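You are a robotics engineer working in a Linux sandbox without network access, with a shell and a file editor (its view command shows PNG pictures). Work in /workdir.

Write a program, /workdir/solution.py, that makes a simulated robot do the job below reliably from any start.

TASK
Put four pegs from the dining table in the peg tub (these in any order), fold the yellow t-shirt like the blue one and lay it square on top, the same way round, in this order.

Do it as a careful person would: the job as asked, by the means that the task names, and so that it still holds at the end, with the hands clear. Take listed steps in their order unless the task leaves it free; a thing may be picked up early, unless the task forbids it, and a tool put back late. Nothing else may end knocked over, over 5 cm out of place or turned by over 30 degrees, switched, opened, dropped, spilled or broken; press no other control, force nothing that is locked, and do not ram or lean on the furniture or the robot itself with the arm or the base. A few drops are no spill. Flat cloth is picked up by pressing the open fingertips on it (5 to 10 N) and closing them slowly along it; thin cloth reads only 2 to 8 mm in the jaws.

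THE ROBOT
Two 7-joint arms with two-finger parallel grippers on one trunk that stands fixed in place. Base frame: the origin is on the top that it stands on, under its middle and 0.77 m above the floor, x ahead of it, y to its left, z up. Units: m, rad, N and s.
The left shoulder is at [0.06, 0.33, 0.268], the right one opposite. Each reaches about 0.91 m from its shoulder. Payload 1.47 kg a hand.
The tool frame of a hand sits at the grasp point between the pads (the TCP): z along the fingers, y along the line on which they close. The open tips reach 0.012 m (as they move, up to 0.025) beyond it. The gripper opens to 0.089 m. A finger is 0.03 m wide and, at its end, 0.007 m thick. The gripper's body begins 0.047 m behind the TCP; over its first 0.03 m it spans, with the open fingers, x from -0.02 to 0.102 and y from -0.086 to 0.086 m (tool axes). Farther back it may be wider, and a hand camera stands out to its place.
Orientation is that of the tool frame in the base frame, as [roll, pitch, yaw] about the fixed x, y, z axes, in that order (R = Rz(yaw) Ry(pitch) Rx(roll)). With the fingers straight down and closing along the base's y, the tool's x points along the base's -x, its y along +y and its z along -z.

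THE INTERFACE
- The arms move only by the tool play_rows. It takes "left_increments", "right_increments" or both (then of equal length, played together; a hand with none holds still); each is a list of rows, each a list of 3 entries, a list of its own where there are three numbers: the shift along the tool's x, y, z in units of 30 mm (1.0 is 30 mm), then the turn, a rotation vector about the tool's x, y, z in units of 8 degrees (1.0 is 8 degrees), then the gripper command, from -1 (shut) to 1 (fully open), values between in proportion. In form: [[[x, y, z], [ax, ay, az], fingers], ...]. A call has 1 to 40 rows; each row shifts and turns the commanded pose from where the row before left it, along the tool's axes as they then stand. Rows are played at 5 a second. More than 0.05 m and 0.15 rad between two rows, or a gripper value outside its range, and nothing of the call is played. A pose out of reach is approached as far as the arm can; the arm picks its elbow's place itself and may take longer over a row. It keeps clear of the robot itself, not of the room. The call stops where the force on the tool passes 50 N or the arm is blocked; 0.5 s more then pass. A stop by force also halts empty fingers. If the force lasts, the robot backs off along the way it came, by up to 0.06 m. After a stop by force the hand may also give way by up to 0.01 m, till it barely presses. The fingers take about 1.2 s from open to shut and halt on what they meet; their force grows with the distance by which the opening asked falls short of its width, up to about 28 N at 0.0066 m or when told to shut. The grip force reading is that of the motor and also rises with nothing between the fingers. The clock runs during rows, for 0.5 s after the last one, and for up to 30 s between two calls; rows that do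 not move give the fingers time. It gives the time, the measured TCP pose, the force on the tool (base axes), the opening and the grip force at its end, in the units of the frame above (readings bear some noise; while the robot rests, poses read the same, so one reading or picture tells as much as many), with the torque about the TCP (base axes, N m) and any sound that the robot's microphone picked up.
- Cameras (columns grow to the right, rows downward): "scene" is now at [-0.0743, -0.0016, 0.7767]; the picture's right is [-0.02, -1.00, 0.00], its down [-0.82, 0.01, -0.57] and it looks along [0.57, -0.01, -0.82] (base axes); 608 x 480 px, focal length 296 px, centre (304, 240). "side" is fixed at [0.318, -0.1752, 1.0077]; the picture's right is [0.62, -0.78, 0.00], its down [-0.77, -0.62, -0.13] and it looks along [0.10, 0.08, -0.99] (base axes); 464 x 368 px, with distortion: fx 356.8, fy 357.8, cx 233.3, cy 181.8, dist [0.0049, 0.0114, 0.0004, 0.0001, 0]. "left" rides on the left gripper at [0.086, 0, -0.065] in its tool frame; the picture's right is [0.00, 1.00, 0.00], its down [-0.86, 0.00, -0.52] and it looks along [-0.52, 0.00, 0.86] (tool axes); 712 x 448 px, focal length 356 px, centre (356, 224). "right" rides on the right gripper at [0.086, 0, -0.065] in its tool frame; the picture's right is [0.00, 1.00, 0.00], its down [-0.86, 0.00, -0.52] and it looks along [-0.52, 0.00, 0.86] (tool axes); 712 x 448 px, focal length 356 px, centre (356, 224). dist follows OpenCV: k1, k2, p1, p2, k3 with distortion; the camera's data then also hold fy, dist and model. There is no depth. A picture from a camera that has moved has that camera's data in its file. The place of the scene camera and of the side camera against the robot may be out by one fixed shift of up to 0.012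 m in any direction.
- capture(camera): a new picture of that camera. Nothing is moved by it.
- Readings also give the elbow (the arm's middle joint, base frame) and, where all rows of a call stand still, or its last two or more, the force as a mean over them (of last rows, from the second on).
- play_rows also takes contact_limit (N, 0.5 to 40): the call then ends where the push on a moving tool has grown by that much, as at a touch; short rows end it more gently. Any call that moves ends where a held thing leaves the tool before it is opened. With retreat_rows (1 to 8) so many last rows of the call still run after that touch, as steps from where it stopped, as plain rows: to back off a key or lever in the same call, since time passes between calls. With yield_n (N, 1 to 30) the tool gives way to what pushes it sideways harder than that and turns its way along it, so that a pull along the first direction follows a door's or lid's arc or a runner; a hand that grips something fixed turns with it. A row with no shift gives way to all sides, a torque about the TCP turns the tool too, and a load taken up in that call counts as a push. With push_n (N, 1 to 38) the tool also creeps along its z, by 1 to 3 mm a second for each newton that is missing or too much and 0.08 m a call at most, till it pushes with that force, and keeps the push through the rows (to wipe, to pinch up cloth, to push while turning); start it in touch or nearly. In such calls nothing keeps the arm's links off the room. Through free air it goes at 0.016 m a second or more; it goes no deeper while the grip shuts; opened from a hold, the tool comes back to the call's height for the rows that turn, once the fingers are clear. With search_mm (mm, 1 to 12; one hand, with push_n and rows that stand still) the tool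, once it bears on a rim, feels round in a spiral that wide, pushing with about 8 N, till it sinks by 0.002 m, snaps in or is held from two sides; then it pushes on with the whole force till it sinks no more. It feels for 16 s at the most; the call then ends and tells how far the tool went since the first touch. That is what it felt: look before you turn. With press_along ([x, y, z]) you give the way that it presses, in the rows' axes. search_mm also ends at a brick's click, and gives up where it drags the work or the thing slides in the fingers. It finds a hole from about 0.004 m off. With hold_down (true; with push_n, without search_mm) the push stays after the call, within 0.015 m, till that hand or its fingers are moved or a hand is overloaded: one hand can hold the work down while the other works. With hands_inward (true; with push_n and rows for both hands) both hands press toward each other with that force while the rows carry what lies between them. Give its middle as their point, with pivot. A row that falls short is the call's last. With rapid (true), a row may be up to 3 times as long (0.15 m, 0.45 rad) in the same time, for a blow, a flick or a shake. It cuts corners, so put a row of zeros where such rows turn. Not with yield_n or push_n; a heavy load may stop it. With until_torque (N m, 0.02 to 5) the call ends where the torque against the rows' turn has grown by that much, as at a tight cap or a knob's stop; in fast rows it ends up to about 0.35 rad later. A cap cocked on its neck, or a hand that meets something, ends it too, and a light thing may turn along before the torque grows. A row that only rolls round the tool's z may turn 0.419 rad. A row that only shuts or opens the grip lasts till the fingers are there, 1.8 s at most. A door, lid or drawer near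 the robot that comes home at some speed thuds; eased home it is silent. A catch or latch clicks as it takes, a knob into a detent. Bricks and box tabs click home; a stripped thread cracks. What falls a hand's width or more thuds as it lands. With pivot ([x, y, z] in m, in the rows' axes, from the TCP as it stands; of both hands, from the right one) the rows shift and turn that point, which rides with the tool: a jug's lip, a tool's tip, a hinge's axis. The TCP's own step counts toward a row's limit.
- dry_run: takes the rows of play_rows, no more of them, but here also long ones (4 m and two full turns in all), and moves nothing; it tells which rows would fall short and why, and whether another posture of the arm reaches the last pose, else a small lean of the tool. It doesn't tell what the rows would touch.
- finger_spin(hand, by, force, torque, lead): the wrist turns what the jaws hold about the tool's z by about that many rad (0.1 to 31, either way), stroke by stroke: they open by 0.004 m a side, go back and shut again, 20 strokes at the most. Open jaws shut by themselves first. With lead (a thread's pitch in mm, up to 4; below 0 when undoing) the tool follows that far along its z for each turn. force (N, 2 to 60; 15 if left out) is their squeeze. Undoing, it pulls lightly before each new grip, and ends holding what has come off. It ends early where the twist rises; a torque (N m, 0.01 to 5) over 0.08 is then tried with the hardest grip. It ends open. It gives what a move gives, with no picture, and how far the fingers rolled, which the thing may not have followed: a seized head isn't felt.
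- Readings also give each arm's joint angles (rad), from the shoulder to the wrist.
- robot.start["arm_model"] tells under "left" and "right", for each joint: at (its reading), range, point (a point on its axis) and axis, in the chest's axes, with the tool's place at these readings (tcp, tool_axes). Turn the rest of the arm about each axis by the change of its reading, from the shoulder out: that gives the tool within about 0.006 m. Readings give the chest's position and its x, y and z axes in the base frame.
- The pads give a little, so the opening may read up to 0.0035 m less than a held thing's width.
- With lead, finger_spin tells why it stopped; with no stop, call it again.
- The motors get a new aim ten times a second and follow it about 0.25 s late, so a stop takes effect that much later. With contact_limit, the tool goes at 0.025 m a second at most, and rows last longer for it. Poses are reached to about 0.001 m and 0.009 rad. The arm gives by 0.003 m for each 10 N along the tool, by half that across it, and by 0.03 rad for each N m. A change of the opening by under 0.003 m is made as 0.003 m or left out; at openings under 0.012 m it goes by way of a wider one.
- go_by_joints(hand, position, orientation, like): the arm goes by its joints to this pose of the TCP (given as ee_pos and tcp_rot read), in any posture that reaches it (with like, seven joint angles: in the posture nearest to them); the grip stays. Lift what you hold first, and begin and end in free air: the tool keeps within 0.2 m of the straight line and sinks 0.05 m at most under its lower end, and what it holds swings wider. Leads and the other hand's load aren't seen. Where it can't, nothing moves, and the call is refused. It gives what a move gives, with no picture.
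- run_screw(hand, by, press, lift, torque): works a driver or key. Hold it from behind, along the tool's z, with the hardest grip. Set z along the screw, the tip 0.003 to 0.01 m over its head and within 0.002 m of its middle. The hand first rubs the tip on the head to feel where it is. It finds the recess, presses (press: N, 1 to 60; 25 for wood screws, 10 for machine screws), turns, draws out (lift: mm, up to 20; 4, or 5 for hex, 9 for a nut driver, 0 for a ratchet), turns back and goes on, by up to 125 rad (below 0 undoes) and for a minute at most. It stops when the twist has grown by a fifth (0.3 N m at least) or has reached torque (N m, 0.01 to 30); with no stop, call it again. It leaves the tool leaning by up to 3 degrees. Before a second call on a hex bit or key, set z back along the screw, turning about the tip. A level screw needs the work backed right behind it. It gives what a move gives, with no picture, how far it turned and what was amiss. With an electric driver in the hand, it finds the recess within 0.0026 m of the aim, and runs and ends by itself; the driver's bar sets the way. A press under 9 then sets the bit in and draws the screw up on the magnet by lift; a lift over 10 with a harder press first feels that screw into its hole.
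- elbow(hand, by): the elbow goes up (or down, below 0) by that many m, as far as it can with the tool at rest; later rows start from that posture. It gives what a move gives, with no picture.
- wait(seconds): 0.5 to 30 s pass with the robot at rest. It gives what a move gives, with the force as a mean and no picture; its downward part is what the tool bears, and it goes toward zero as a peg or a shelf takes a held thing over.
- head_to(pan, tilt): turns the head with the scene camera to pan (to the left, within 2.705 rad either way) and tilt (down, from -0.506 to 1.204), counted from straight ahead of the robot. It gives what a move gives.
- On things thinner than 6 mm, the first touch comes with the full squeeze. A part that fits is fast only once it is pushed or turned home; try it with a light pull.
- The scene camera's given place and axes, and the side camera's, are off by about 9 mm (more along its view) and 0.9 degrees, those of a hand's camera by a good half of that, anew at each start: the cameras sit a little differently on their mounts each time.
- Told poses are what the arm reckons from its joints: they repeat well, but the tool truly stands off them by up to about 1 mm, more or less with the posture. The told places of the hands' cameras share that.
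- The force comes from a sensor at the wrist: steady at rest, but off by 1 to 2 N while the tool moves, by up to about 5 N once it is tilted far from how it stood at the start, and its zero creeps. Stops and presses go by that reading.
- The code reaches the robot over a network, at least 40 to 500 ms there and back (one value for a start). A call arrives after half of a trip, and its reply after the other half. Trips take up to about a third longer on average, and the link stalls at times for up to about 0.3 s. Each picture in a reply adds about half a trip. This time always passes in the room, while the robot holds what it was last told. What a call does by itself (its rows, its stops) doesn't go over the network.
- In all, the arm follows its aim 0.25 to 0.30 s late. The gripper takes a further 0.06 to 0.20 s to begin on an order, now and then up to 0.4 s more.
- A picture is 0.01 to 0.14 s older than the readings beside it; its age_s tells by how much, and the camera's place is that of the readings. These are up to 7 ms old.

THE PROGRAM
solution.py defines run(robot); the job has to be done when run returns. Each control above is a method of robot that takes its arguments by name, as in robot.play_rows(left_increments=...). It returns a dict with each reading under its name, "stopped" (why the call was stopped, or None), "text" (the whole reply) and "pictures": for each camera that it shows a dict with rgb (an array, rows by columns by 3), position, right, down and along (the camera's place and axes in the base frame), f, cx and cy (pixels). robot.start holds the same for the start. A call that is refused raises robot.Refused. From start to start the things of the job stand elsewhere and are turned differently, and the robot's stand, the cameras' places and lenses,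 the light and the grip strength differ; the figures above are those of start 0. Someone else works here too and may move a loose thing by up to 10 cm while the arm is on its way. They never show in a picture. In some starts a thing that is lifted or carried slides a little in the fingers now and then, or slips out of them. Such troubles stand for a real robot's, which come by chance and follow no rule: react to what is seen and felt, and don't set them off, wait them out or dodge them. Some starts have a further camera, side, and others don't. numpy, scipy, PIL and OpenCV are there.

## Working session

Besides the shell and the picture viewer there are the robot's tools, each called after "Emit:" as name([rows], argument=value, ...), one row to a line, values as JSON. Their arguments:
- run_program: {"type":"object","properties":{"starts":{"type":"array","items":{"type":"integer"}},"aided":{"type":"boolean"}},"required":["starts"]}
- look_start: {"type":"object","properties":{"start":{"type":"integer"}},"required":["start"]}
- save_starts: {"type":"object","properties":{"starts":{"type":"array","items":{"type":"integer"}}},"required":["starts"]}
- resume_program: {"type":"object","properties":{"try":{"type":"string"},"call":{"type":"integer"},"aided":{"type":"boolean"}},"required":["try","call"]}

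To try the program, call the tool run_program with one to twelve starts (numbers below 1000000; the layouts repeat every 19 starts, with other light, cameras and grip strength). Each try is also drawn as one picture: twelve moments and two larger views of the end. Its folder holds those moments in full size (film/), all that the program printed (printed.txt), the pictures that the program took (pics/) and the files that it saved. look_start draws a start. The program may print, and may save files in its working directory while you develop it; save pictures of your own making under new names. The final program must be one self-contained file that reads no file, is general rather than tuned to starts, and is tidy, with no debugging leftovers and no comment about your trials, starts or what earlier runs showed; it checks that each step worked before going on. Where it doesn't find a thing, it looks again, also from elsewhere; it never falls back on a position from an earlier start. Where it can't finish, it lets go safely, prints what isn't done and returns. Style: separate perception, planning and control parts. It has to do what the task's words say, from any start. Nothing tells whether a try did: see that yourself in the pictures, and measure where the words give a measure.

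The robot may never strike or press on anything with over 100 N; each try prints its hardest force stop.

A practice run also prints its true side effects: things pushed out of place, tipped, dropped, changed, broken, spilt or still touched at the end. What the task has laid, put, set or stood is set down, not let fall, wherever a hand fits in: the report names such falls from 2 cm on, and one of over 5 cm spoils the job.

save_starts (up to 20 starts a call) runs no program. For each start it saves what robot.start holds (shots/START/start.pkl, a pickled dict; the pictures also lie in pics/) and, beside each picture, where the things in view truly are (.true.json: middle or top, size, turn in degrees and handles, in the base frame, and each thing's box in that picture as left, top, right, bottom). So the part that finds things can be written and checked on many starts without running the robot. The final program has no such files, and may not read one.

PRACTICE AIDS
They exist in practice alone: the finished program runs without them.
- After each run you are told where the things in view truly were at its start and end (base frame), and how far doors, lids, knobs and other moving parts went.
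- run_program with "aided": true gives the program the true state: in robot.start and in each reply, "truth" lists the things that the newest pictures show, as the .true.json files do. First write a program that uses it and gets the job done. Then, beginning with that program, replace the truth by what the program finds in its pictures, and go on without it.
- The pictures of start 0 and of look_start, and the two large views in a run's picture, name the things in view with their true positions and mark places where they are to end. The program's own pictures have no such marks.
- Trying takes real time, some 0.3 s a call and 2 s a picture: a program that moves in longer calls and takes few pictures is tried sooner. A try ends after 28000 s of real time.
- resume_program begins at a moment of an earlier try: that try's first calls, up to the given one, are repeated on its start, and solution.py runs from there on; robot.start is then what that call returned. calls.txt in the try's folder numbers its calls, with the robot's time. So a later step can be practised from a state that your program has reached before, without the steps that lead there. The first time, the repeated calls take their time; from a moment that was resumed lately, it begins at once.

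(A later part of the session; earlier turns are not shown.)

```bash
cd /workdir; wc -l src/*.py; cat src/a_head.py src/d_plan.py
```

```text
  106 src/a_head.py
  146 src/b_see.py
  202 src/c_see.py
  334 src/d_plan.py
  155 src/e_control.py
  299 src/f_job.py
 1242 total
"""Puts four pegs in their tub, folds the yellow t-shirt and lays it on the blue one.

Parts: geometry, perception (pictures to places and sizes), planning (places to hand
paths), control (paths to robot calls) and the job, which checks every step.
Lengths are in metres and angles in radians, in the base frame; the table is at z = 0.
"""
from dataclasses import dataclass, field, replace
from itertools import chain

import cv2
import numpy as np
from scipy.ndimage import gaussian_filter1d
from scipy.optimize import least_squares
from scipy.spatial import cKDTree
from scipy.spatial.transform import Rotation

HANDS = ("left", "right")
SIDE = {"left": 1, "right": -1}
DEG = np.pi / 180
X, Y, Z = np.eye(3)

PEG_COUNT = 4
PEG_SIZE = (0.072, 0.020, 0.016)
TUB_SIZE = (0.130, 0.110, 0.055)
TUB_FLOOR = 0.004
TUB_CORNER = 0.014
FOLDED_THICKNESS = 0.021
FLAT_EDGE_Z = 0.002
FOLDED_EDGE_Z = 0.005
PILE_EDGE_Z = 0.03

FULL_GAP = 0.0887
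FINGER_WIDTH = 0.030
CAMERA_ON_TOOL = np.array([0.086, 0.0, -0.065])
CAMERA_PITCH = 31 * DEG
SHOULDER = {hand: np.array([0.06, 0.33 * SIDE[hand], 0.268]) for hand in HANDS}
WRIST_LENGTH = 0.28
WRIST_REACH = (0.23, 0.708)


class Trouble(Exception):
    """A step cannot be finished."""


# ---------------------------------------------------------------- geometry

def heading(angle):
    return np.array([np.cos(angle), np.sin(angle), 0.0])


def bearing(vector):
    return float(np.arctan2(vector[1], vector[0]))


def wrap(angle, period=2 * np.pi):
    return (angle + period / 2) % period - period / 2


def at_height(point, z):
    return np.array([point[0], point[1], z], float)


def distance(a, b):
    """Distance as seen from above."""
    return float(np.hypot(a[0] - b[0], a[1] - b[1]))


@dataclass
class Box:
    """An upright box. Its length lies along `angle`; for garments that is toward the collar."""
    centre: np.ndarray
    angle: float
    length: float = 0.0
    width: float = 0.0
    height: float = 0.0

    @property
    def along(self):
        return heading(self.angle)

    @property
    def across(self):
        return heading(self.angle + np.pi / 2)

    def point(self, along, across, z=0.0):
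        return at_height(self.centre, z) + along * self.along + across * self.across

    def local(self, points):
        offset = np.asarray(points)[..., :2] - self.centre[:2]
        return np.stack([offset @ self.along[:2], offset @ self.across[:2]], -1)

    def clearance(self, points):
        """Distance of points from the footprint, negative inside it."""
        over = np.abs(self.local(points)) - [self.length / 2, self.width / 2]
        return np.linalg.norm(np.maximum(over, 0), axis=-1) + np.minimum(over.max(-1), 0)

    def rim(self, z=0.0, radius=0.0):
        """Points round the footprint, its corners rounded by `radius`."""
        turn = np.arange(20) // 5 * np.pi / 2 + np.arange(20) % 5 * np.pi / 8
        corner = np.repeat([[1, 1], [-1, 1], [-1, -1], [1, -1]], 5, axis=0)
        flat = (corner * [self.length / 2 - radius, self.width / 2 - radius]
                + radius * np.c_[np.cos(turn), np.sin(turn)])
        return np.array([self.point(a, b, z) for a, b in flat])


MAST = Box(np.zeros(2), 0.0, 0.11, 0.11, 0.8)


# ---------------------------------------------------------------- planning

TRAVEL_Z = 0.14
PEG_CARRY_Z = 0.09
PEG_GRASP_Z = 0.004
PEG_GAP = 0.040
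FINGER_CLEAR = 0.004
SHOULDER_BITE = 0.036
LEAST_HEM_X = 0.27
FOLD_LOOP = 0.028  # cloth that goes into the round of the cross fold
STICKING_OUT = 0.018
LAND = 0.001
SPREAD = 0.004
LAG = 3
NPAT = 5
END_Z = 0.023
BITE = 0.03
OVER = 0.006
SPREAD2 = 0.0
HANG_LEAN = 14


def finger_reach(gap):
    """How far the fingertips stand beyond the TCP at this opening."""
    return 0.055 * np.sqrt(1 - ((gap - 0.0178) / 0.11) ** 2) - 0.030


def upright(camera, lean=0 * X):
    """Fingers down, the hand's camera toward the bearing `camera`, its top leaning by the vector `lean`."""
    return Rotation.from_rotvec(np.cross(Z, lean)) * Rotation.from_euler("xz", [np.pi, camera])


@dataclass
class Pose:
    """The point between the fingertips, the hand's turn and the opening asked for."""
    tip: np.ndarray
    rotation: Rotation
    gap: float = FULL_GAP

    @property
    def tcp(self):
        return self.tip - finger_reach(self.gap) * self.rotation.apply(Z)

    def shifted(self, by, **changes):
        return replace(self, tip=self.tip + by, **changes)

    def at(self, z, **changes):
        return replace(self, tip=at_height(self.tip, z), **changes)

    def leaned(self, lean):
        """With the hand's top leaning further by the vector `lean`, about the fingertips."""
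        return replace(self, rotation=Rotation.from_rotvec(np.cross(Z, lean)) * self.rotation)

    def toward(self, goal, share):
        turn = (goal.rotation * self.rotation.inv()).as_rotvec()
        return Pose(self.tip + share * (goal.tip - self.tip), Rotation.from_rotvec(share * turn) * self.rotation,
                    self.gap + share * (goal.gap - self.gap))

    def hull(self):
        """Points on the outside of the fingers and of the gripper's body."""
        fingers = [(x, side * (self.gap / 2 + thickness), -up)
                   for up, thickness in ((0, 0.007), (0.025, 0.013), (0.05, 0.02))
                   for x in (-FINGER_WIDTH / 2, 0, FINGER_WIDTH / 2) for side in (1, -1)]
        body = [(x, y, -0.047 - finger_reach(self.gap))
                for x in (-0.02, 0.04, 0.102) for y in (-0.08, -0.04, 0, 0.04, 0.08)]
        return self.tip + self.rotation.apply(fingers + body)

    def room(self, obstacles):
        """The least distance from the hand to any of the boxes."""
        points = self.hull()
        return min(np.maximum(box.clearance(points), points[:, 2] - box.height).min() for box in obstacles)


def shares(count):
    return np.arange(1, count + 1) / count


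def viewpoint(camera, facing=0.0, pitch=CAMERA_PITCH):
    """The pose that puts a hand's camera at a place; by default it looks straight down."""
    rotation = upright(facing, -pitch * heading(facing))
    return Pose(np.asarray(camera) + rotation.apply(finger_reach(FULL_GAP) * Z - CAMERA_ON_TOOL), rotation)


def calibration_views(centre):
    centre = at_height(centre, 0)
    return [viewpoint(centre + 0.36 * Z - 0.13 * Y, -90 * DEG, 10 * DEG), viewpoint(centre + 0.46 * Z),
            viewpoint(centre + 0.36 * Z + 0.13 * Y, 90 * DEG, 10 * DEG)]


def search_views(hand):
    """Views over the far and the near part of one half of the table."""
    return [viewpoint((0.48, 0.22 * SIDE[hand], 0.46)), viewpoint((0.45, 0.20 * SIDE[hand], 0.42), pitch=0.0)]


def parking(hand):
    return Pose(np.array([0.32, 0.52 * SIDE[hand], 0.28]), upright(0.0))


def hand_for(point):
    return "left" if point[1] > 0 else "right"


def other(hand):
    return HANDS[hand == "left"]


def wrist(hand, pose):
    """The wrist's place as seen from the shoulder."""
    return pose.tip - WRIST_LENGTH * pose.rotation.apply(Z) - SHOULDER[hand]


def within_reach(hand, pose):
    """The pose, leaned about its fingertips as far as the arm's reach needs."""
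    for _ in range(3):
        span = np.linalg.norm(wrist(hand, pose))
        pose = pose.leaned(heading(bearing(wrist(hand, pose))) * (np.clip(span, *WRIST_REACH) - span) / WRIST_LENGTH)
    return pose


def wrist_turn(hand, pose):
    """The bearing of the wrist from the shoulder, and the hand's turn against it."""
    azimuth = bearing(wrist(hand, pose))
    return azimuth, wrap(bearing(pose.rotation.apply(X)) - azimuth)


def posture(hand, pose):
    """Joint angles near which the arm reaches the pose with its elbow up."""
    azimuth, turn = wrist_turn(hand, pose)
    return [-SIDE[hand] * azimuth, -0.3, 0.0, 2.1, 0.0, 1.2, SIDE[hand] * turn]


def reaching(hand, tip, axis, gap):
    """The two poses that close square to `axis` and reach down to `tip`, the less twisted first."""
    poses = [within_reach(hand, Pose(tip, upright(axis + turn), gap)) for turn in (0, np.pi)]
    poses = [pose.shifted((tip[2] - pose.hull()[:, 2].min()) * Z) for pose in poses]
    return sorted(poses, key=lambda pose: abs(wrist_turn(hand, pose)[1]))


def peg_grasps(hand, peg, obstacles):
    """Grasps across the peg, the best first."""
    options = [(pose, abs(offset) / 4 + (PEG_GAP - gap) / 4 + 0.004 * abs(wrist_turn(hand, pose)[1]))
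               for offset in (0, 0.014, -0.014) for gap in (PEG_GAP, PEG_GAP - 0.01)
               for pose in reaching(hand, peg.point(offset, 0, PEG_GRASP_Z), peg.angle, gap)]
    options.sort(key=lambda option: option[1] - 2 * min(option[0].room(obstacles), 0.008))
    return [pose for pose, _ in options if abs(wrist_turn(hand, pose)[1]) < 150 * DEG]


def peg_place(hand, tub, number, overhang):
    """Pegs go in pairs side by side, each pair across the one below; `overhang` is the peg's offset in the jaws."""
    layer, slot = divmod(number, 2)
    axis = tub.angle + (layer + 1) * np.pi / 2
    spot = at_height(tub.centre, TUB_FLOOR + PEG_GRASP_Z) + (slot - 0.5) * 0.034 * heading(axis + np.pi / 2)
    pose = reaching(hand, spot, axis, 0.0)[0]
    return pose.shifted(-overhang * at_height(pose.rotation.apply(X), 0))


def turning_path(hand, start, goal):
    """Waypoints from start to goal that turn the wrist the way round that its joint allows."""
    (azimuth, turn), (goal_azimuth, goal_turn) = wrist_turn(hand, start), wrist_turn(hand, goal)
    halfway = (azimuth + turn + goal_azimuth + goal_turn) / 2
    return [min(reaching(hand, (start.tip + goal.tip) / 2, halfway, start.gap),
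                key=lambda pose: abs(wrap(bearing(pose.rotation.apply(X)) - halfway))), goal]


@dataclass
class Pinch:
    """A pinch at a cloth's edge: one finger rests on the cloth, the other sweeps the edge up to it."""
    edge: np.ndarray
    outward: np.ndarray
    bite: float
    camera: float
    lean: np.ndarray

    @property
    def hold(self):
        return self.edge - self.bite * self.outward

    @property
    def pose(self):
        gap = self.bite + FINGER_CLEAR
        return Pose(self.hold + gap / 2 * self.outward, upright(self.camera, self.lean), gap)


def arc(start, end, rise, count):
    """Poses over a half ellipse, `rise` times as high as a half circle."""
    radius = distance(start.tip, end.tip) / 2
    return [replace(start.toward(end, share),
                    tip=at_height(start.toward(end, (1 - np.cos(np.pi * share)) / 2).tip,
                                  start.toward(end, share).tip[2] + rise * radius * np.sin(np.pi * share)))
            for share in shares(count)]


def release_stroke(end, stroke, gap, rotation):
    """Opens a little and strokes on, so that the pinched edge is laid flat."""
    opened = end.shifted(0.001 * Z, gap=gap)
    last = opened.shifted(stroke, rotation=rotation)
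    return [opened, opened] + [opened.toward(last, share) for share in shares(6)]


@dataclass
class Lay:
    """A move of cloth. By hand: where to pinch, the path while holding and the path that lets go."""
    step: float
    pinches: dict = field(default_factory=dict)
    carry: dict = field(default_factory=dict)
    release: dict = field(default_factory=dict)


def side_fold(shirt, side, line):
    """Folds hem corner and sleeve of one side inward, as far as they lie beyond `line` from the shirt's middle."""
    body, outward = shirt.body, side * shirt.body.across
    lay = Lay(0.045)
    for hand, at_hem, bite, margin, slack, tilt in ((hand_for(outward), False, 0.032, -0.003, 0.032, 5 * DEG),
                                                    (hand_for(-outward), True, 0.024, 0.001, 0.008, 30 * DEG)):
        along, across = shirt.outermost(side, at_hem)
        along = 0.022 - body.length / 2 if along < 0.06 - body.length / 2 else along + 0.008
        reach = max(shirt.reach(1, side, along), side * across)
        if reach < line + STICKING_OUT:
            continue
        pinch = lay.pinches[hand] = Pinch(body.point(along, side * (reach + margin), 0.004), outward,
                                          bite, body.angle, 3 * DEG * outward)
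        span = max(2 * (reach + margin - bite - line) - slack, 0.5 * (reach - line))
        end = Pose(at_height(pinch.hold - span * outward, 0.016), upright(body.angle, -tilt * outward), 0.0)
        lay.carry[hand] = arc(Pose(at_height(pinch.hold, 0.002), upright(body.angle), 0.0), end, 0.85, 14)
        lay.release[hand] = release_stroke(end, 0.005 * Z - 0.04 * outward, 0.014, end.rotation)
    return lay


def slide_for_room(lay, obstacles):
    """How far the shirt must be slid inward for the hands to have room at their pinches."""
    def room(shift):
        return min(pinch.pose.shifted(-shift * pinch.outward).room(obstacles) for pinch in lay.pinches.values())

    if room(0.0) > 0.003:
        return 0.0
    return max(np.arange(0.01, 0.09, 0.005), key=lambda shift: min(room(shift), 0.012) - 0.01 * shift)


def slide_presses(body, across):
    """Where two open hands press the shirt to slide it sideways."""
    far = hand_for(body.centre)
    return {hand: Pose(body.point(along * body.length, across, 0.012), upright(body.angle))
            for hand, along in ((far, 0.24), (other(far), -0.3))}


def shoulder_pinch(shirt, side, bite, base=0.0):
    """A pinch from the collar end beside the collar, and the hand's pose once it is shut and upright.

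    On the table the outer finger dips to the lowest layer; on the pile (at height `base`) it stays level.
    """
    body, splay = shirt.body, side * 6 * DEG * shirt.body.across
    across, camera = side * min(body.width / 2 - 0.012, 0.075), body.angle + side * np.pi / 2
    pinch = Pinch(body.point(shirt.reach(0, 1, across), across, base + 0.010), body.along, bite, camera,
                  splay + (2 if base else 6) * DEG * body.along)
    return pinch, Pose(at_height(pinch.hold, base + 0.006), upright(camera, splay), 0.0)


def half_fold(strip):
    """Draws the strip far enough from the robot, then lays its shoulders over on to its hem."""
    body, lay = strip.body, Lay(0.045)
    draw = max(LEAST_HEM_X - body.point(-body.length / 2, 0)[0], 0.0)
    for side in (1, -1):
        hand = hand_for(side * body.across)
        lay.pinches[hand], held = shoulder_pinch(strip, side, SHOULDER_BITE)
        along, across = body.local(held.tip)
        end = replace(held.leaned(-12 * DEG * body.along),
                      tip=body.point(draw - along + LAND, across + side * SPREAD, 0.022))
        drawn = held.shifted(draw * body.along)
        lay.carry[hand] = ([held.toward(drawn, share) for share in shares(int(np.ceil(draw / 0.015)))]
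                           + arc(drawn, end, 0.75, 20))
        lay.release[hand] = release_stroke(end, -0.05 * body.along, 0.02, held.rotation)
    return lay


def free_spot(near, radius, obstacles):
    """The place nearest to `near` round which a circle of this radius is free, or most nearly so."""
    spots = at_height(near, 0) + np.array([(x, y, 0) for x in np.arange(-0.06, 0.061, 0.01)
                                           for y in np.arange(-0.12, 0.121, 0.01)])
    room = np.min([box.clearance(spots) for box in obstacles], axis=0)
    return spots[np.argmax(np.minimum(room, radius) - 0.1 * np.linalg.norm(spots - at_height(near, 0), axis=1))]


def spin(start, goal):
    """Where an open hand presses a folded shirt, and the path on which it slides and turns it to the goal.

    The cloth lags in a turn, so the hand turns a little too far and comes back.
    """
    turn = wrap(goal.angle - start.angle)
    too_far = turn + np.sign(turn) * LAG * DEG
    turns = [0.0, *(too_far * shares(int(abs(too_far) / (7 * DEG)) + 1)), turn]
    return (Pose(at_height(start.centre, 0.014), upright(-turn / 2)),
            [Pose(at_height(goal.centre, 0.014), upright(angle - turn / 2)) for angle in turns])


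def misplacement(box, goal):
    """How far the box's edges are from where they would be if it lay square on the goal."""
    corners = replace(goal, length=box.length, width=box.width).rim()
    return float(np.abs(goal.local(box.rim()) - goal.local(corners)).max())


def carried(pose, start, goal):
    """Where a pose ends that rides along with a box from start to goal."""
    return Pose(goal.point(*start.local(pose.tip), pose.tip[2]),
                Rotation.from_rotvec(wrap(goal.angle - start.angle) * Z) * pose.rotation, pose.gap)


def hang_and_lay(packet, base, spread_length, pile):
    """Lifts the folded shirt by shoulders and hem together and lays it on the pile, the fold first."""
    body, lay = packet.body, Lay(0.018)
    hem_short = 2 * body.length + FOLD_LOOP - spread_length
    bite = float(np.clip(hem_short + BITE, 0.042, 0.066))
    hang = body.length - bite
    for side in (1, -1):
        hand = hand_for(side * body.across)
        lay.pinches[hand], held = shoulder_pinch(packet, side, bite, base)
        held = held.leaned(6 * DEG * body.along)
        end = carried(held, body, pile).shifted(OVER * pile.along + side * SPREAD2 * pile.across).at(pile.height + END_Z)
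        behind = end.shifted(-(hang + 0.004) * pile.along).leaned(HANG_LEAN * DEG * pile.along)
        lay.carry[hand] = [held.shifted(0.05 * Z - 0.01 * body.along),
                           held.shifted(-0.6 * hang * body.along).at(pile.height + hang + 0.03),
                           behind.at(pile.height + hang + 0.03), behind.at(pile.height + hang - 0.02),
                           end.shifted(0.026 * Z - 0.04 * pile.along), end]
        opened = end.shifted((bite / 2 + 0.003) * pile.along, gap=bite + 0.016)
        lay.release[hand] = [end.shifted(0.005 * pile.along, gap=0.02), end.toward(opened, 0.7), opened, opened]
    return lay


def pats(pile):
    """Where a hand pats the shirt on the pile flat: along the cross fold and on the shoulders."""
    fold, shoulders = 0.022 - pile.length / 2, pile.length / 2 - 0.035
    return [Pose(pile.point(along, across, pile.height + 0.02), upright(pile.angle), 0.04)
            for along, across in ((fold, 0.0), (fold, 0.05), (fold, -0.05), (shoulders, -0.055), (shoulders, 0.055))[:NPAT]]
```

```bash
cd /workdir; cat src/b_see.py src/c_see.py
```

```text
# ---------------------------------------------------------------- perception

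COLOURS = {  # middle hue and tolerance in degrees, least saturation
    "yellow": (44, 14, 0.48),
    "red": (2, 14, 0.50),
    "teal": (172, 30, 0.20),
    "blue": (218, 17, 0.30),
}
NAMES = {"yellow": "yellow t-shirt", "teal": "peg tub", "blue": "blue t-shirt"}
BLUR_PIXELS = 1.5


class View:
    """A picture with its camera; `mount` corrects the camera's told place (shift, turn)."""

    def __init__(self, name, picture, mount=None):
        self.name = name
        self.told_position = np.array(picture["position"], float)
        self.told_axes = np.array([picture["right"], picture["down"], picture["along"]], float).T
        self.focal = picture["f"]
        self.middle = np.array([picture["cx"], picture["cy"]]) - 0.5
        smooth = cv2.GaussianBlur(picture["rgb"].astype(np.float32) / 255, (0, 0), 0.7)
        self.hue, self.saturation, self.value = cv2.split(cv2.cvtColor(smooth, cv2.COLOR_RGB2HSV))
        self.set_mount(np.zeros(6) if mount is None else mount)

    def set_mount(self, mount):
        self.position = self.told_position + self.told_axes @ mount[:3]
        self.axes = self.told_axes @ Rotation.from_rotvec(mount[3:]).as_matrix()

    def pixels(self, points):
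        seen = (np.asarray(points) - self.position) @ self.axes
        return self.middle + self.focal * seen[..., :2] / np.maximum(seen[..., 2:], 1e-3)

    def on_plane(self, pixels, z):
        pixels = np.asarray(pixels, float)
        rays = np.c_[(pixels - self.middle) / self.focal, np.ones(len(pixels))] @ self.axes.T
        return self.position + rays * ((z - self.position[2]) / np.minimum(rays[:, 2], -1e-3))[:, None]

    def mask(self, colour):
        hue, tolerance, saturation = COLOURS[colour]
        return ((np.abs(wrap(self.hue - hue, 360)) < tolerance) & (self.saturation > saturation)
                & (self.value > 0.07)).astype(np.uint8)

    def blocked(self):
        """Pixels at which an outline may be cut short: the picture's border and the black fingers."""
        dark = ((self.value < 0.26) & (self.saturation < 0.36)).astype(np.uint8)
        dark = cv2.morphologyEx(dark, cv2.MORPH_OPEN, np.ones((9, 9), np.uint8))
        dark[[0, -1], :] = dark[:, [0, -1]] = 1
        return cv2.dilate(dark, np.ones((11, 11), np.uint8)) > 0

    def from_above(self, image, grid):
        where = self.pixels(grid).astype(np.float32)
        return cv2.remap(image.astype(np.float32), where[..., 0], where[..., 1], cv2.INTER_LINEAR)


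def over_table(points):
    """Whether points lie in the arms' working area."""
    return (points[..., 0] > 0.02) & (points[..., 0] < 0.82) & (np.abs(points[..., 1]) < 0.56)


def largest_patch(view, colour, z, least_area):
    """The pixel contour of the largest patch of a colour in the working area, or None."""
    mask = cv2.morphologyEx(view.mask(colour), cv2.MORPH_CLOSE, np.ones((3, 3), np.uint8))
    best, best_area = None, least_area
    for contour in cv2.findContours(mask, cv2.RETR_EXTERNAL, cv2.CHAIN_APPROX_NONE)[0]:
        if len(contour) < 20:
            continue
        points = view.on_plane(contour[:, 0], z)
        area = cv2.contourArea(points[:, :2].astype(np.float32))
        if area > best_area and over_table(points).mean() > 0.8:
            best, best_area = contour[:, 0], area
    return best


class Outline:
    """The smoothed edge of a coloured patch; `free` marks where it is the thing's own edge."""

    def __init__(self, view, contour):
        self.view = view
        self.free = ~view.blocked()[contour[:, 1], contour[:, 0]]
        edge = gaussian_filter1d(contour.astype(float), 1.5, axis=0, mode="wrap")
        self.edge = edge + 0.5 * self.outward(edge)

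    @staticmethod
    def outward(loop):
        tangent = np.roll(loop, -3, 0) - np.roll(loop, 3, 0)
        normal = np.c_[tangent[:, 1], -tangent[:, 0]]
        normal /= np.maximum(np.linalg.norm(normal, axis=1, keepdims=True), 1e-9)
        return normal * np.sign(np.sum(normal * (loop - loop.mean(0))))

    def points(self, z):
        return self.view.on_plane(self.edge, z)[:, :2]

    def free_edge(self, z):
        """Points of the thing's own edge on the plane z, with their outward normals."""
        points = self.points(z)
        return points[self.free], self.outward(points)[self.free]

    def middle(self, z):
        points = self.points(z)
        return (points.min(0) + points.max(0)) / 2

    def area(self, z):
        return cv2.contourArea(self.points(z).astype(np.float32))


def find_outline(view, colour, z, least_area=0.004):
    contour = largest_patch(view, colour, z, least_area)
    return None if contour is None else Outline(view, contour)


def match_edges(points, normals, others, other_normals, reach):
    """Index pairs of near points of two edges that face the same way."""
    weight = reach
    gap, nearest = cKDTree(np.c_[others, weight * other_normals]).query(np.c_[points, weight * normals])
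    return np.flatnonzero(gap < reach), nearest[gap < reach]


def calibrate(outlines):
    """Each camera's mount correction that makes all views of the flat shirt agree; and the misfit."""
    names = sorted({outline.view.name for outline in outlines})
    spread = np.tile([0.004] * 3 + [0.008] * 3, len(names))

    def edges(guess):
        for outline in outlines:
            outline.view.set_mount(guess.reshape(-1, 6)[names.index(outline.view.name)])
        return [outline.free_edge(FLAT_EDGE_Z) for outline in outlines]

    def misfits(guess, pairs):
        seen = edges(guess)
        return np.concatenate([np.sum((seen[i][0][a] - seen[j][0][b]) * seen[j][1][b], 1)
                               for i, j, a, b in pairs])

    guess = np.zeros(len(spread))
    for reach in (0.035, 0.02, 0.01, 0.006):
        seen, pairs = edges(guess), []
        for i in range(len(seen)):
            for j in range(i):
                a, b = match_edges(*seen[i], *seen[j], reach)
                pairs.append((i, j, a[::6], b[::6]))
        guess = least_squares(lambda g: np.r_[misfits(g, pairs) / 0.001, g / spread], guess,
                              loss="soft_l1", x_scale=spread, max_nfev=8).x
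    misfit = float(np.median(np.abs(misfits(guess, pairs))))
    return dict(zip(names, guess.reshape(-1, 6))), misfit



def find_tub(view):
    """The tub, placed so that its silhouette matches the teal patch; None if it does not."""
    outline = find_outline(view, "teal", TUB_SIZE[2] / 2)
    if outline is None:
        return None
    turns = np.arange(32) * np.pi / 16
    ways = np.array([np.cos(turns), np.sin(turns)])
    ways = ways[:, outline.free[(outline.edge @ ways).argmax(0)]]
    if ways.shape[1] < 12:
        return None
    seen = (outline.edge @ ways).max(0)
    middle = outline.points(TUB_SIZE[2] / 2).mean(0)
    per_pixel = np.linalg.norm(view.position - at_height(middle, 0)) / view.focal

    def misfits(guess):
        tub = Box(guess[:2], guess[2], *TUB_SIZE)
        corners = view.pixels(np.r_[tub.rim(0, TUB_CORNER), tub.rim(tub.height, TUB_CORNER)])
        return ((corners @ ways).max(0) - seen - BLUR_PIXELS) * per_pixel

    best = min((least_squares(misfits, [*middle, angle], loss="soft_l1", f_scale=0.003,
                              x_scale=[0.001, 0.001, 0.02], max_nfev=20)
                for angle in np.arange(4) * np.pi / 4), key=lambda fit: fit.cost)
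    if np.median(np.abs(best.fun)) > 0.005:
        return None
    return Box(best.x[:2], wrap(best.x[2], np.pi), *TUB_SIZE)


def densest_peg(points):
    """Which of the points lie in the peg-sized rectangle that holds most of them."""
    def densest(values, span):
        ordered = np.sort(values)
        first = ordered[np.argmax(np.searchsorted(ordered, ordered + span) - np.arange(len(ordered)))]
        return (values >= first) & (values <= first + span)

    best = np.zeros(len(points), bool)
    for angle in np.arange(0, np.pi, 5 * DEG):
        along, across = Box(points[0], angle).local(points).T
        inside = densest(across, PEG_SIZE[1] + 0.008)
        inside[inside] = densest(along[inside], PEG_SIZE[0] + 0.012)
        if inside.sum() > best.sum():
            best = inside
    return best


def find_pegs(view, containers):
    """The pegs on the table, with their seen lengths; red in or on the containers is left out."""
    cell, z = 0.001, PEG_SIZE[2] / 2
    grid = np.stack(np.broadcast_arrays(*np.ogrid[0.02:0.82:cell, -0.56:0.56:cell], z), -1)
    red = (view.from_above(view.mask("red"), grid) > 0.5).astype(np.uint8)
    count, labels = cv2.connectedComponents(cv2.morphologyEx(red, cv2.MORPH_CLOSE, np.ones((7, 7), np.uint8)))
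    least = 0.25 * PEG_SIZE[0] * PEG_SIZE[1] / cell ** 2
    pegs = []
    for label in np.flatnonzero(np.bincount(labels.ravel(), minlength=count) > least)[1:]:
        points = grid[labels == label][:, :2]
        if len(points) > 20 * least:
            continue
        while len(points) > least:
            inside = densest_peg(points)
            middle = points[inside].mean(0)
            peg = Box(middle, bearing(np.linalg.eigh(np.cov(points[inside].T))[1][:, 1]))
            near = np.all(np.abs(peg.local(points)) < [PEG_SIZE[0] / 2 + 0.014, PEG_SIZE[1] / 2 + 0.008], 1)
            low, high = np.percentile(peg.local(points[near]), [1, 99], axis=0)
            peg = Box(peg.point(*(low + high) / 2, z), peg.angle, high[0] - low[0], *PEG_SIZE[1:])
            pixel = view.pixels([peg.centre])
            if inside.sum() > least and all(box.clearance(view.on_plane(pixel, box.height))[0] > 0
                                            for box in containers):
                pegs.append(peg)
            points = points[~(inside | near)]
    return pegs


def joined_edges(outlines, z):
    points, normals = zip(*(outline.free_edge(z) for outline in outlines))
    return np.concatenate(points), np.concatenate(normals)


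def square_up(points, normals, angle):
    """The box round a garment's edge, turned from about `angle` so that it follows both sides."""
    for _ in range(3):
        box = Box(points.mean(0), angle)
        local, facing = box.local(points), normals @ box.across[:2]
        sides = [local[side * facing > 0.95] for side in (1, -1)]
        if min(map(len, sides)) < 20:
            raise Trouble("the sides of a garment are not in view")
        sides = [edge[np.abs(edge[:, 1] - np.median(edge[:, 1])) < 0.02] for edge in sides]
        centred = np.concatenate([edge - edge.mean(0) for edge in sides])
        angle += np.arctan(centred[:, 0] @ centred[:, 1] / (centred[:, 0] @ centred[:, 0]))
    left, right = (np.median(edge[:, 1]) for edge in sides)
    foot, head = np.percentile(local[:, 0], [1.5, 99.5])
    return Box(box.point((foot + head) / 2, (left + right) / 2), box.angle, head - foot, left - right)


def collar_notch(box, points):
    """How much deeper the middle of the box's front end is cut in than that of its back end."""
    along, across = box.local(points).T
    depth = []
    for end in (1, -1):
        middle = (end * along > 0) & (np.abs(across) < 0.012)
        beside = (end * along > 0) & (np.abs(across) < 0.42 * box.width)
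        depth.append((end * along[beside]).max() - np.median(end * along[middle]) if middle.any() else 0.0)
    return depth[0] - depth[1]


def pile_height(outlines):
    """The height at which the edge of the top garment agrees best between views."""
    def disagreement(z):
        edges = [outline.free_edge(z) for outline in outlines]
        gaps = [cKDTree(edges[0][0]).query(points[::3])[0] for points, _ in edges[1:]]
        return np.minimum(np.concatenate(gaps), 0.015).mean()

    return min(np.arange(0.01, 0.12, 0.002), key=disagreement) + FOLDED_THICKNESS / 2


def find_pile(outline, height):
    """The top garment of the pile, its length pointing to the collar."""
    points, normals = outline.free_edge(height - FOLDED_THICKNESS / 2)
    _, (first, second), turn = cv2.minAreaRect(points.astype(np.float32))
    pile = square_up(points, normals, turn * DEG + (first < second) * np.pi / 2)
    return replace(pile, angle=wrap(pile.angle + (collar_notch(pile, points) < 0) * np.pi), height=height)


@dataclass
class Shirt:
    """The box of a shirt's body, and the shirt's edge with its normals in that box's axes."""
    body: Box
    edge: np.ndarray
    normals: np.ndarray

    @classmethod
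    def seen(cls, body, points, normals):
        return cls(body, body.local(points), Box(np.zeros(2), body.angle).local(normals))

    def outermost(self, side, at_hem):
        """The point that reaches farthest to one side: the hem's corner, or the sleeve's tip."""
        part = self.edge[(self.edge[:, 0] < -self.body.length / 8) == at_hem]
        if len(part) == 0:
            raise Trouble("a part of the yellow t-shirt is not in view")
        reach = side * part[:, 1] - 0.2 * at_hem * part[:, 0]
        return np.median(part[reach >= reach.max() - 0.001], axis=0)

    def reach(self, axis, way, at):
        """How far the shirt reaches one way along one of its axes, over a finger's width at `at` on the other."""
        return np.max(way * self.edge[np.abs(self.edge[:, 1 - axis] - at) < FINGER_WIDTH / 2, axis], initial=0.0)

    def sticking_out(self):
        return float(Box(np.zeros(2), 0.0, self.body.length, self.body.width).clearance(self.edge).max())


def find_shirt(outlines):
    """The spread shirt: its mirror axis, with the sleeves toward the collar end."""
    points, normals = joined_edges(outlines, FLAT_EDGE_Z)
    whole = max(outlines, key=lambda outline: outline.area(FLAT_EDGE_Z)).points(FLAT_EDGE_Z)
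    moments = cv2.moments(whole.astype(np.float32))
    middle = np.array([moments["m10"], moments["m01"]]) / moments["m00"]

    def asymmetry(angle):
        local = Box(middle, angle).local(whole[::4])
        return cKDTree(local).query(local * [1, -1])[0].mean()

    angle = min(np.arange(0, np.pi, 2 * DEG), key=asymmetry)
    along, across = Box(middle, angle).local(points).T
    body = square_up(points, normals, wrap(angle + (along[np.abs(across).argmax()] < 0) * np.pi))
    return Shirt.seen(body, points, normals)


def track_shirt(shirt, outline, side):
    """The shirt as it lies now, its body placed by the side that has not changed."""
    points, normals = outline.free_edge(FLAT_EDGE_Z)
    unchanged = side * shirt.edge[:, 1] > -0.02
    edge, edge_normals = shirt.edge[unchanged][::2], shirt.normals[unchanged][::2]

    def placed(guess):
        axes = np.array([heading(guess[2])[:2], heading(guess[2] + np.pi / 2)[:2]])
        return guess[:2] + edge @ axes, edge_normals @ axes

    guess = np.r_[shirt.body.centre[:2], shirt.body.angle]
    for reach in (0.12, 0.08, 0.05, 0.03, 0.02, 0.012, 0.008):
        a, b = match_edges(*placed(guess), points, normals, reach)
        if len(a) < 0.3 * len(edge):
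            raise Trouble("the yellow t-shirt has lost its shape")
        guess = least_squares(lambda g: np.sum((placed(g)[0][a] - points[b]) * normals[b], 1), guess,
                              loss="soft_l1", f_scale=0.002, max_nfev=6).x
    return Shirt.seen(replace(shirt.body, centre=guess[:2], angle=guess[2]), points, normals)


def find_folded(outline, z, angle):
    """The shirt with its sides folded in, lying at about `angle`; a chest print on top tells the collar's end."""
    points, normals = outline.free_edge(z)
    inside = cv2.fillPoly(np.zeros(outline.view.hue.shape, np.uint8), [outline.edge.astype(np.int32)], 1)
    marks = cv2.erode(inside & (1 - outline.view.mask("yellow")), np.ones((5, 5), np.uint8))
    if marks.sum() > 150:
        chest = np.median(outline.view.on_plane(np.argwhere(marks)[:, ::-1], z), axis=0)
        angle = bearing(np.array(cv2.minAreaRect(points.astype(np.float32))[0]) - chest[:2])
    return Shirt.seen(square_up(points, normals, angle), points, normals)


def edge_in_place(view, inside, outside):
    """Whether the shirt still covers the one point and not the other."""
    covered = view.from_above(cv2.blur(view.mask("yellow") * 1.0, (9, 9)), np.array([[inside, outside]]))[0]
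    return covered[0] > 0.3 and covered[1] < 0.7
```

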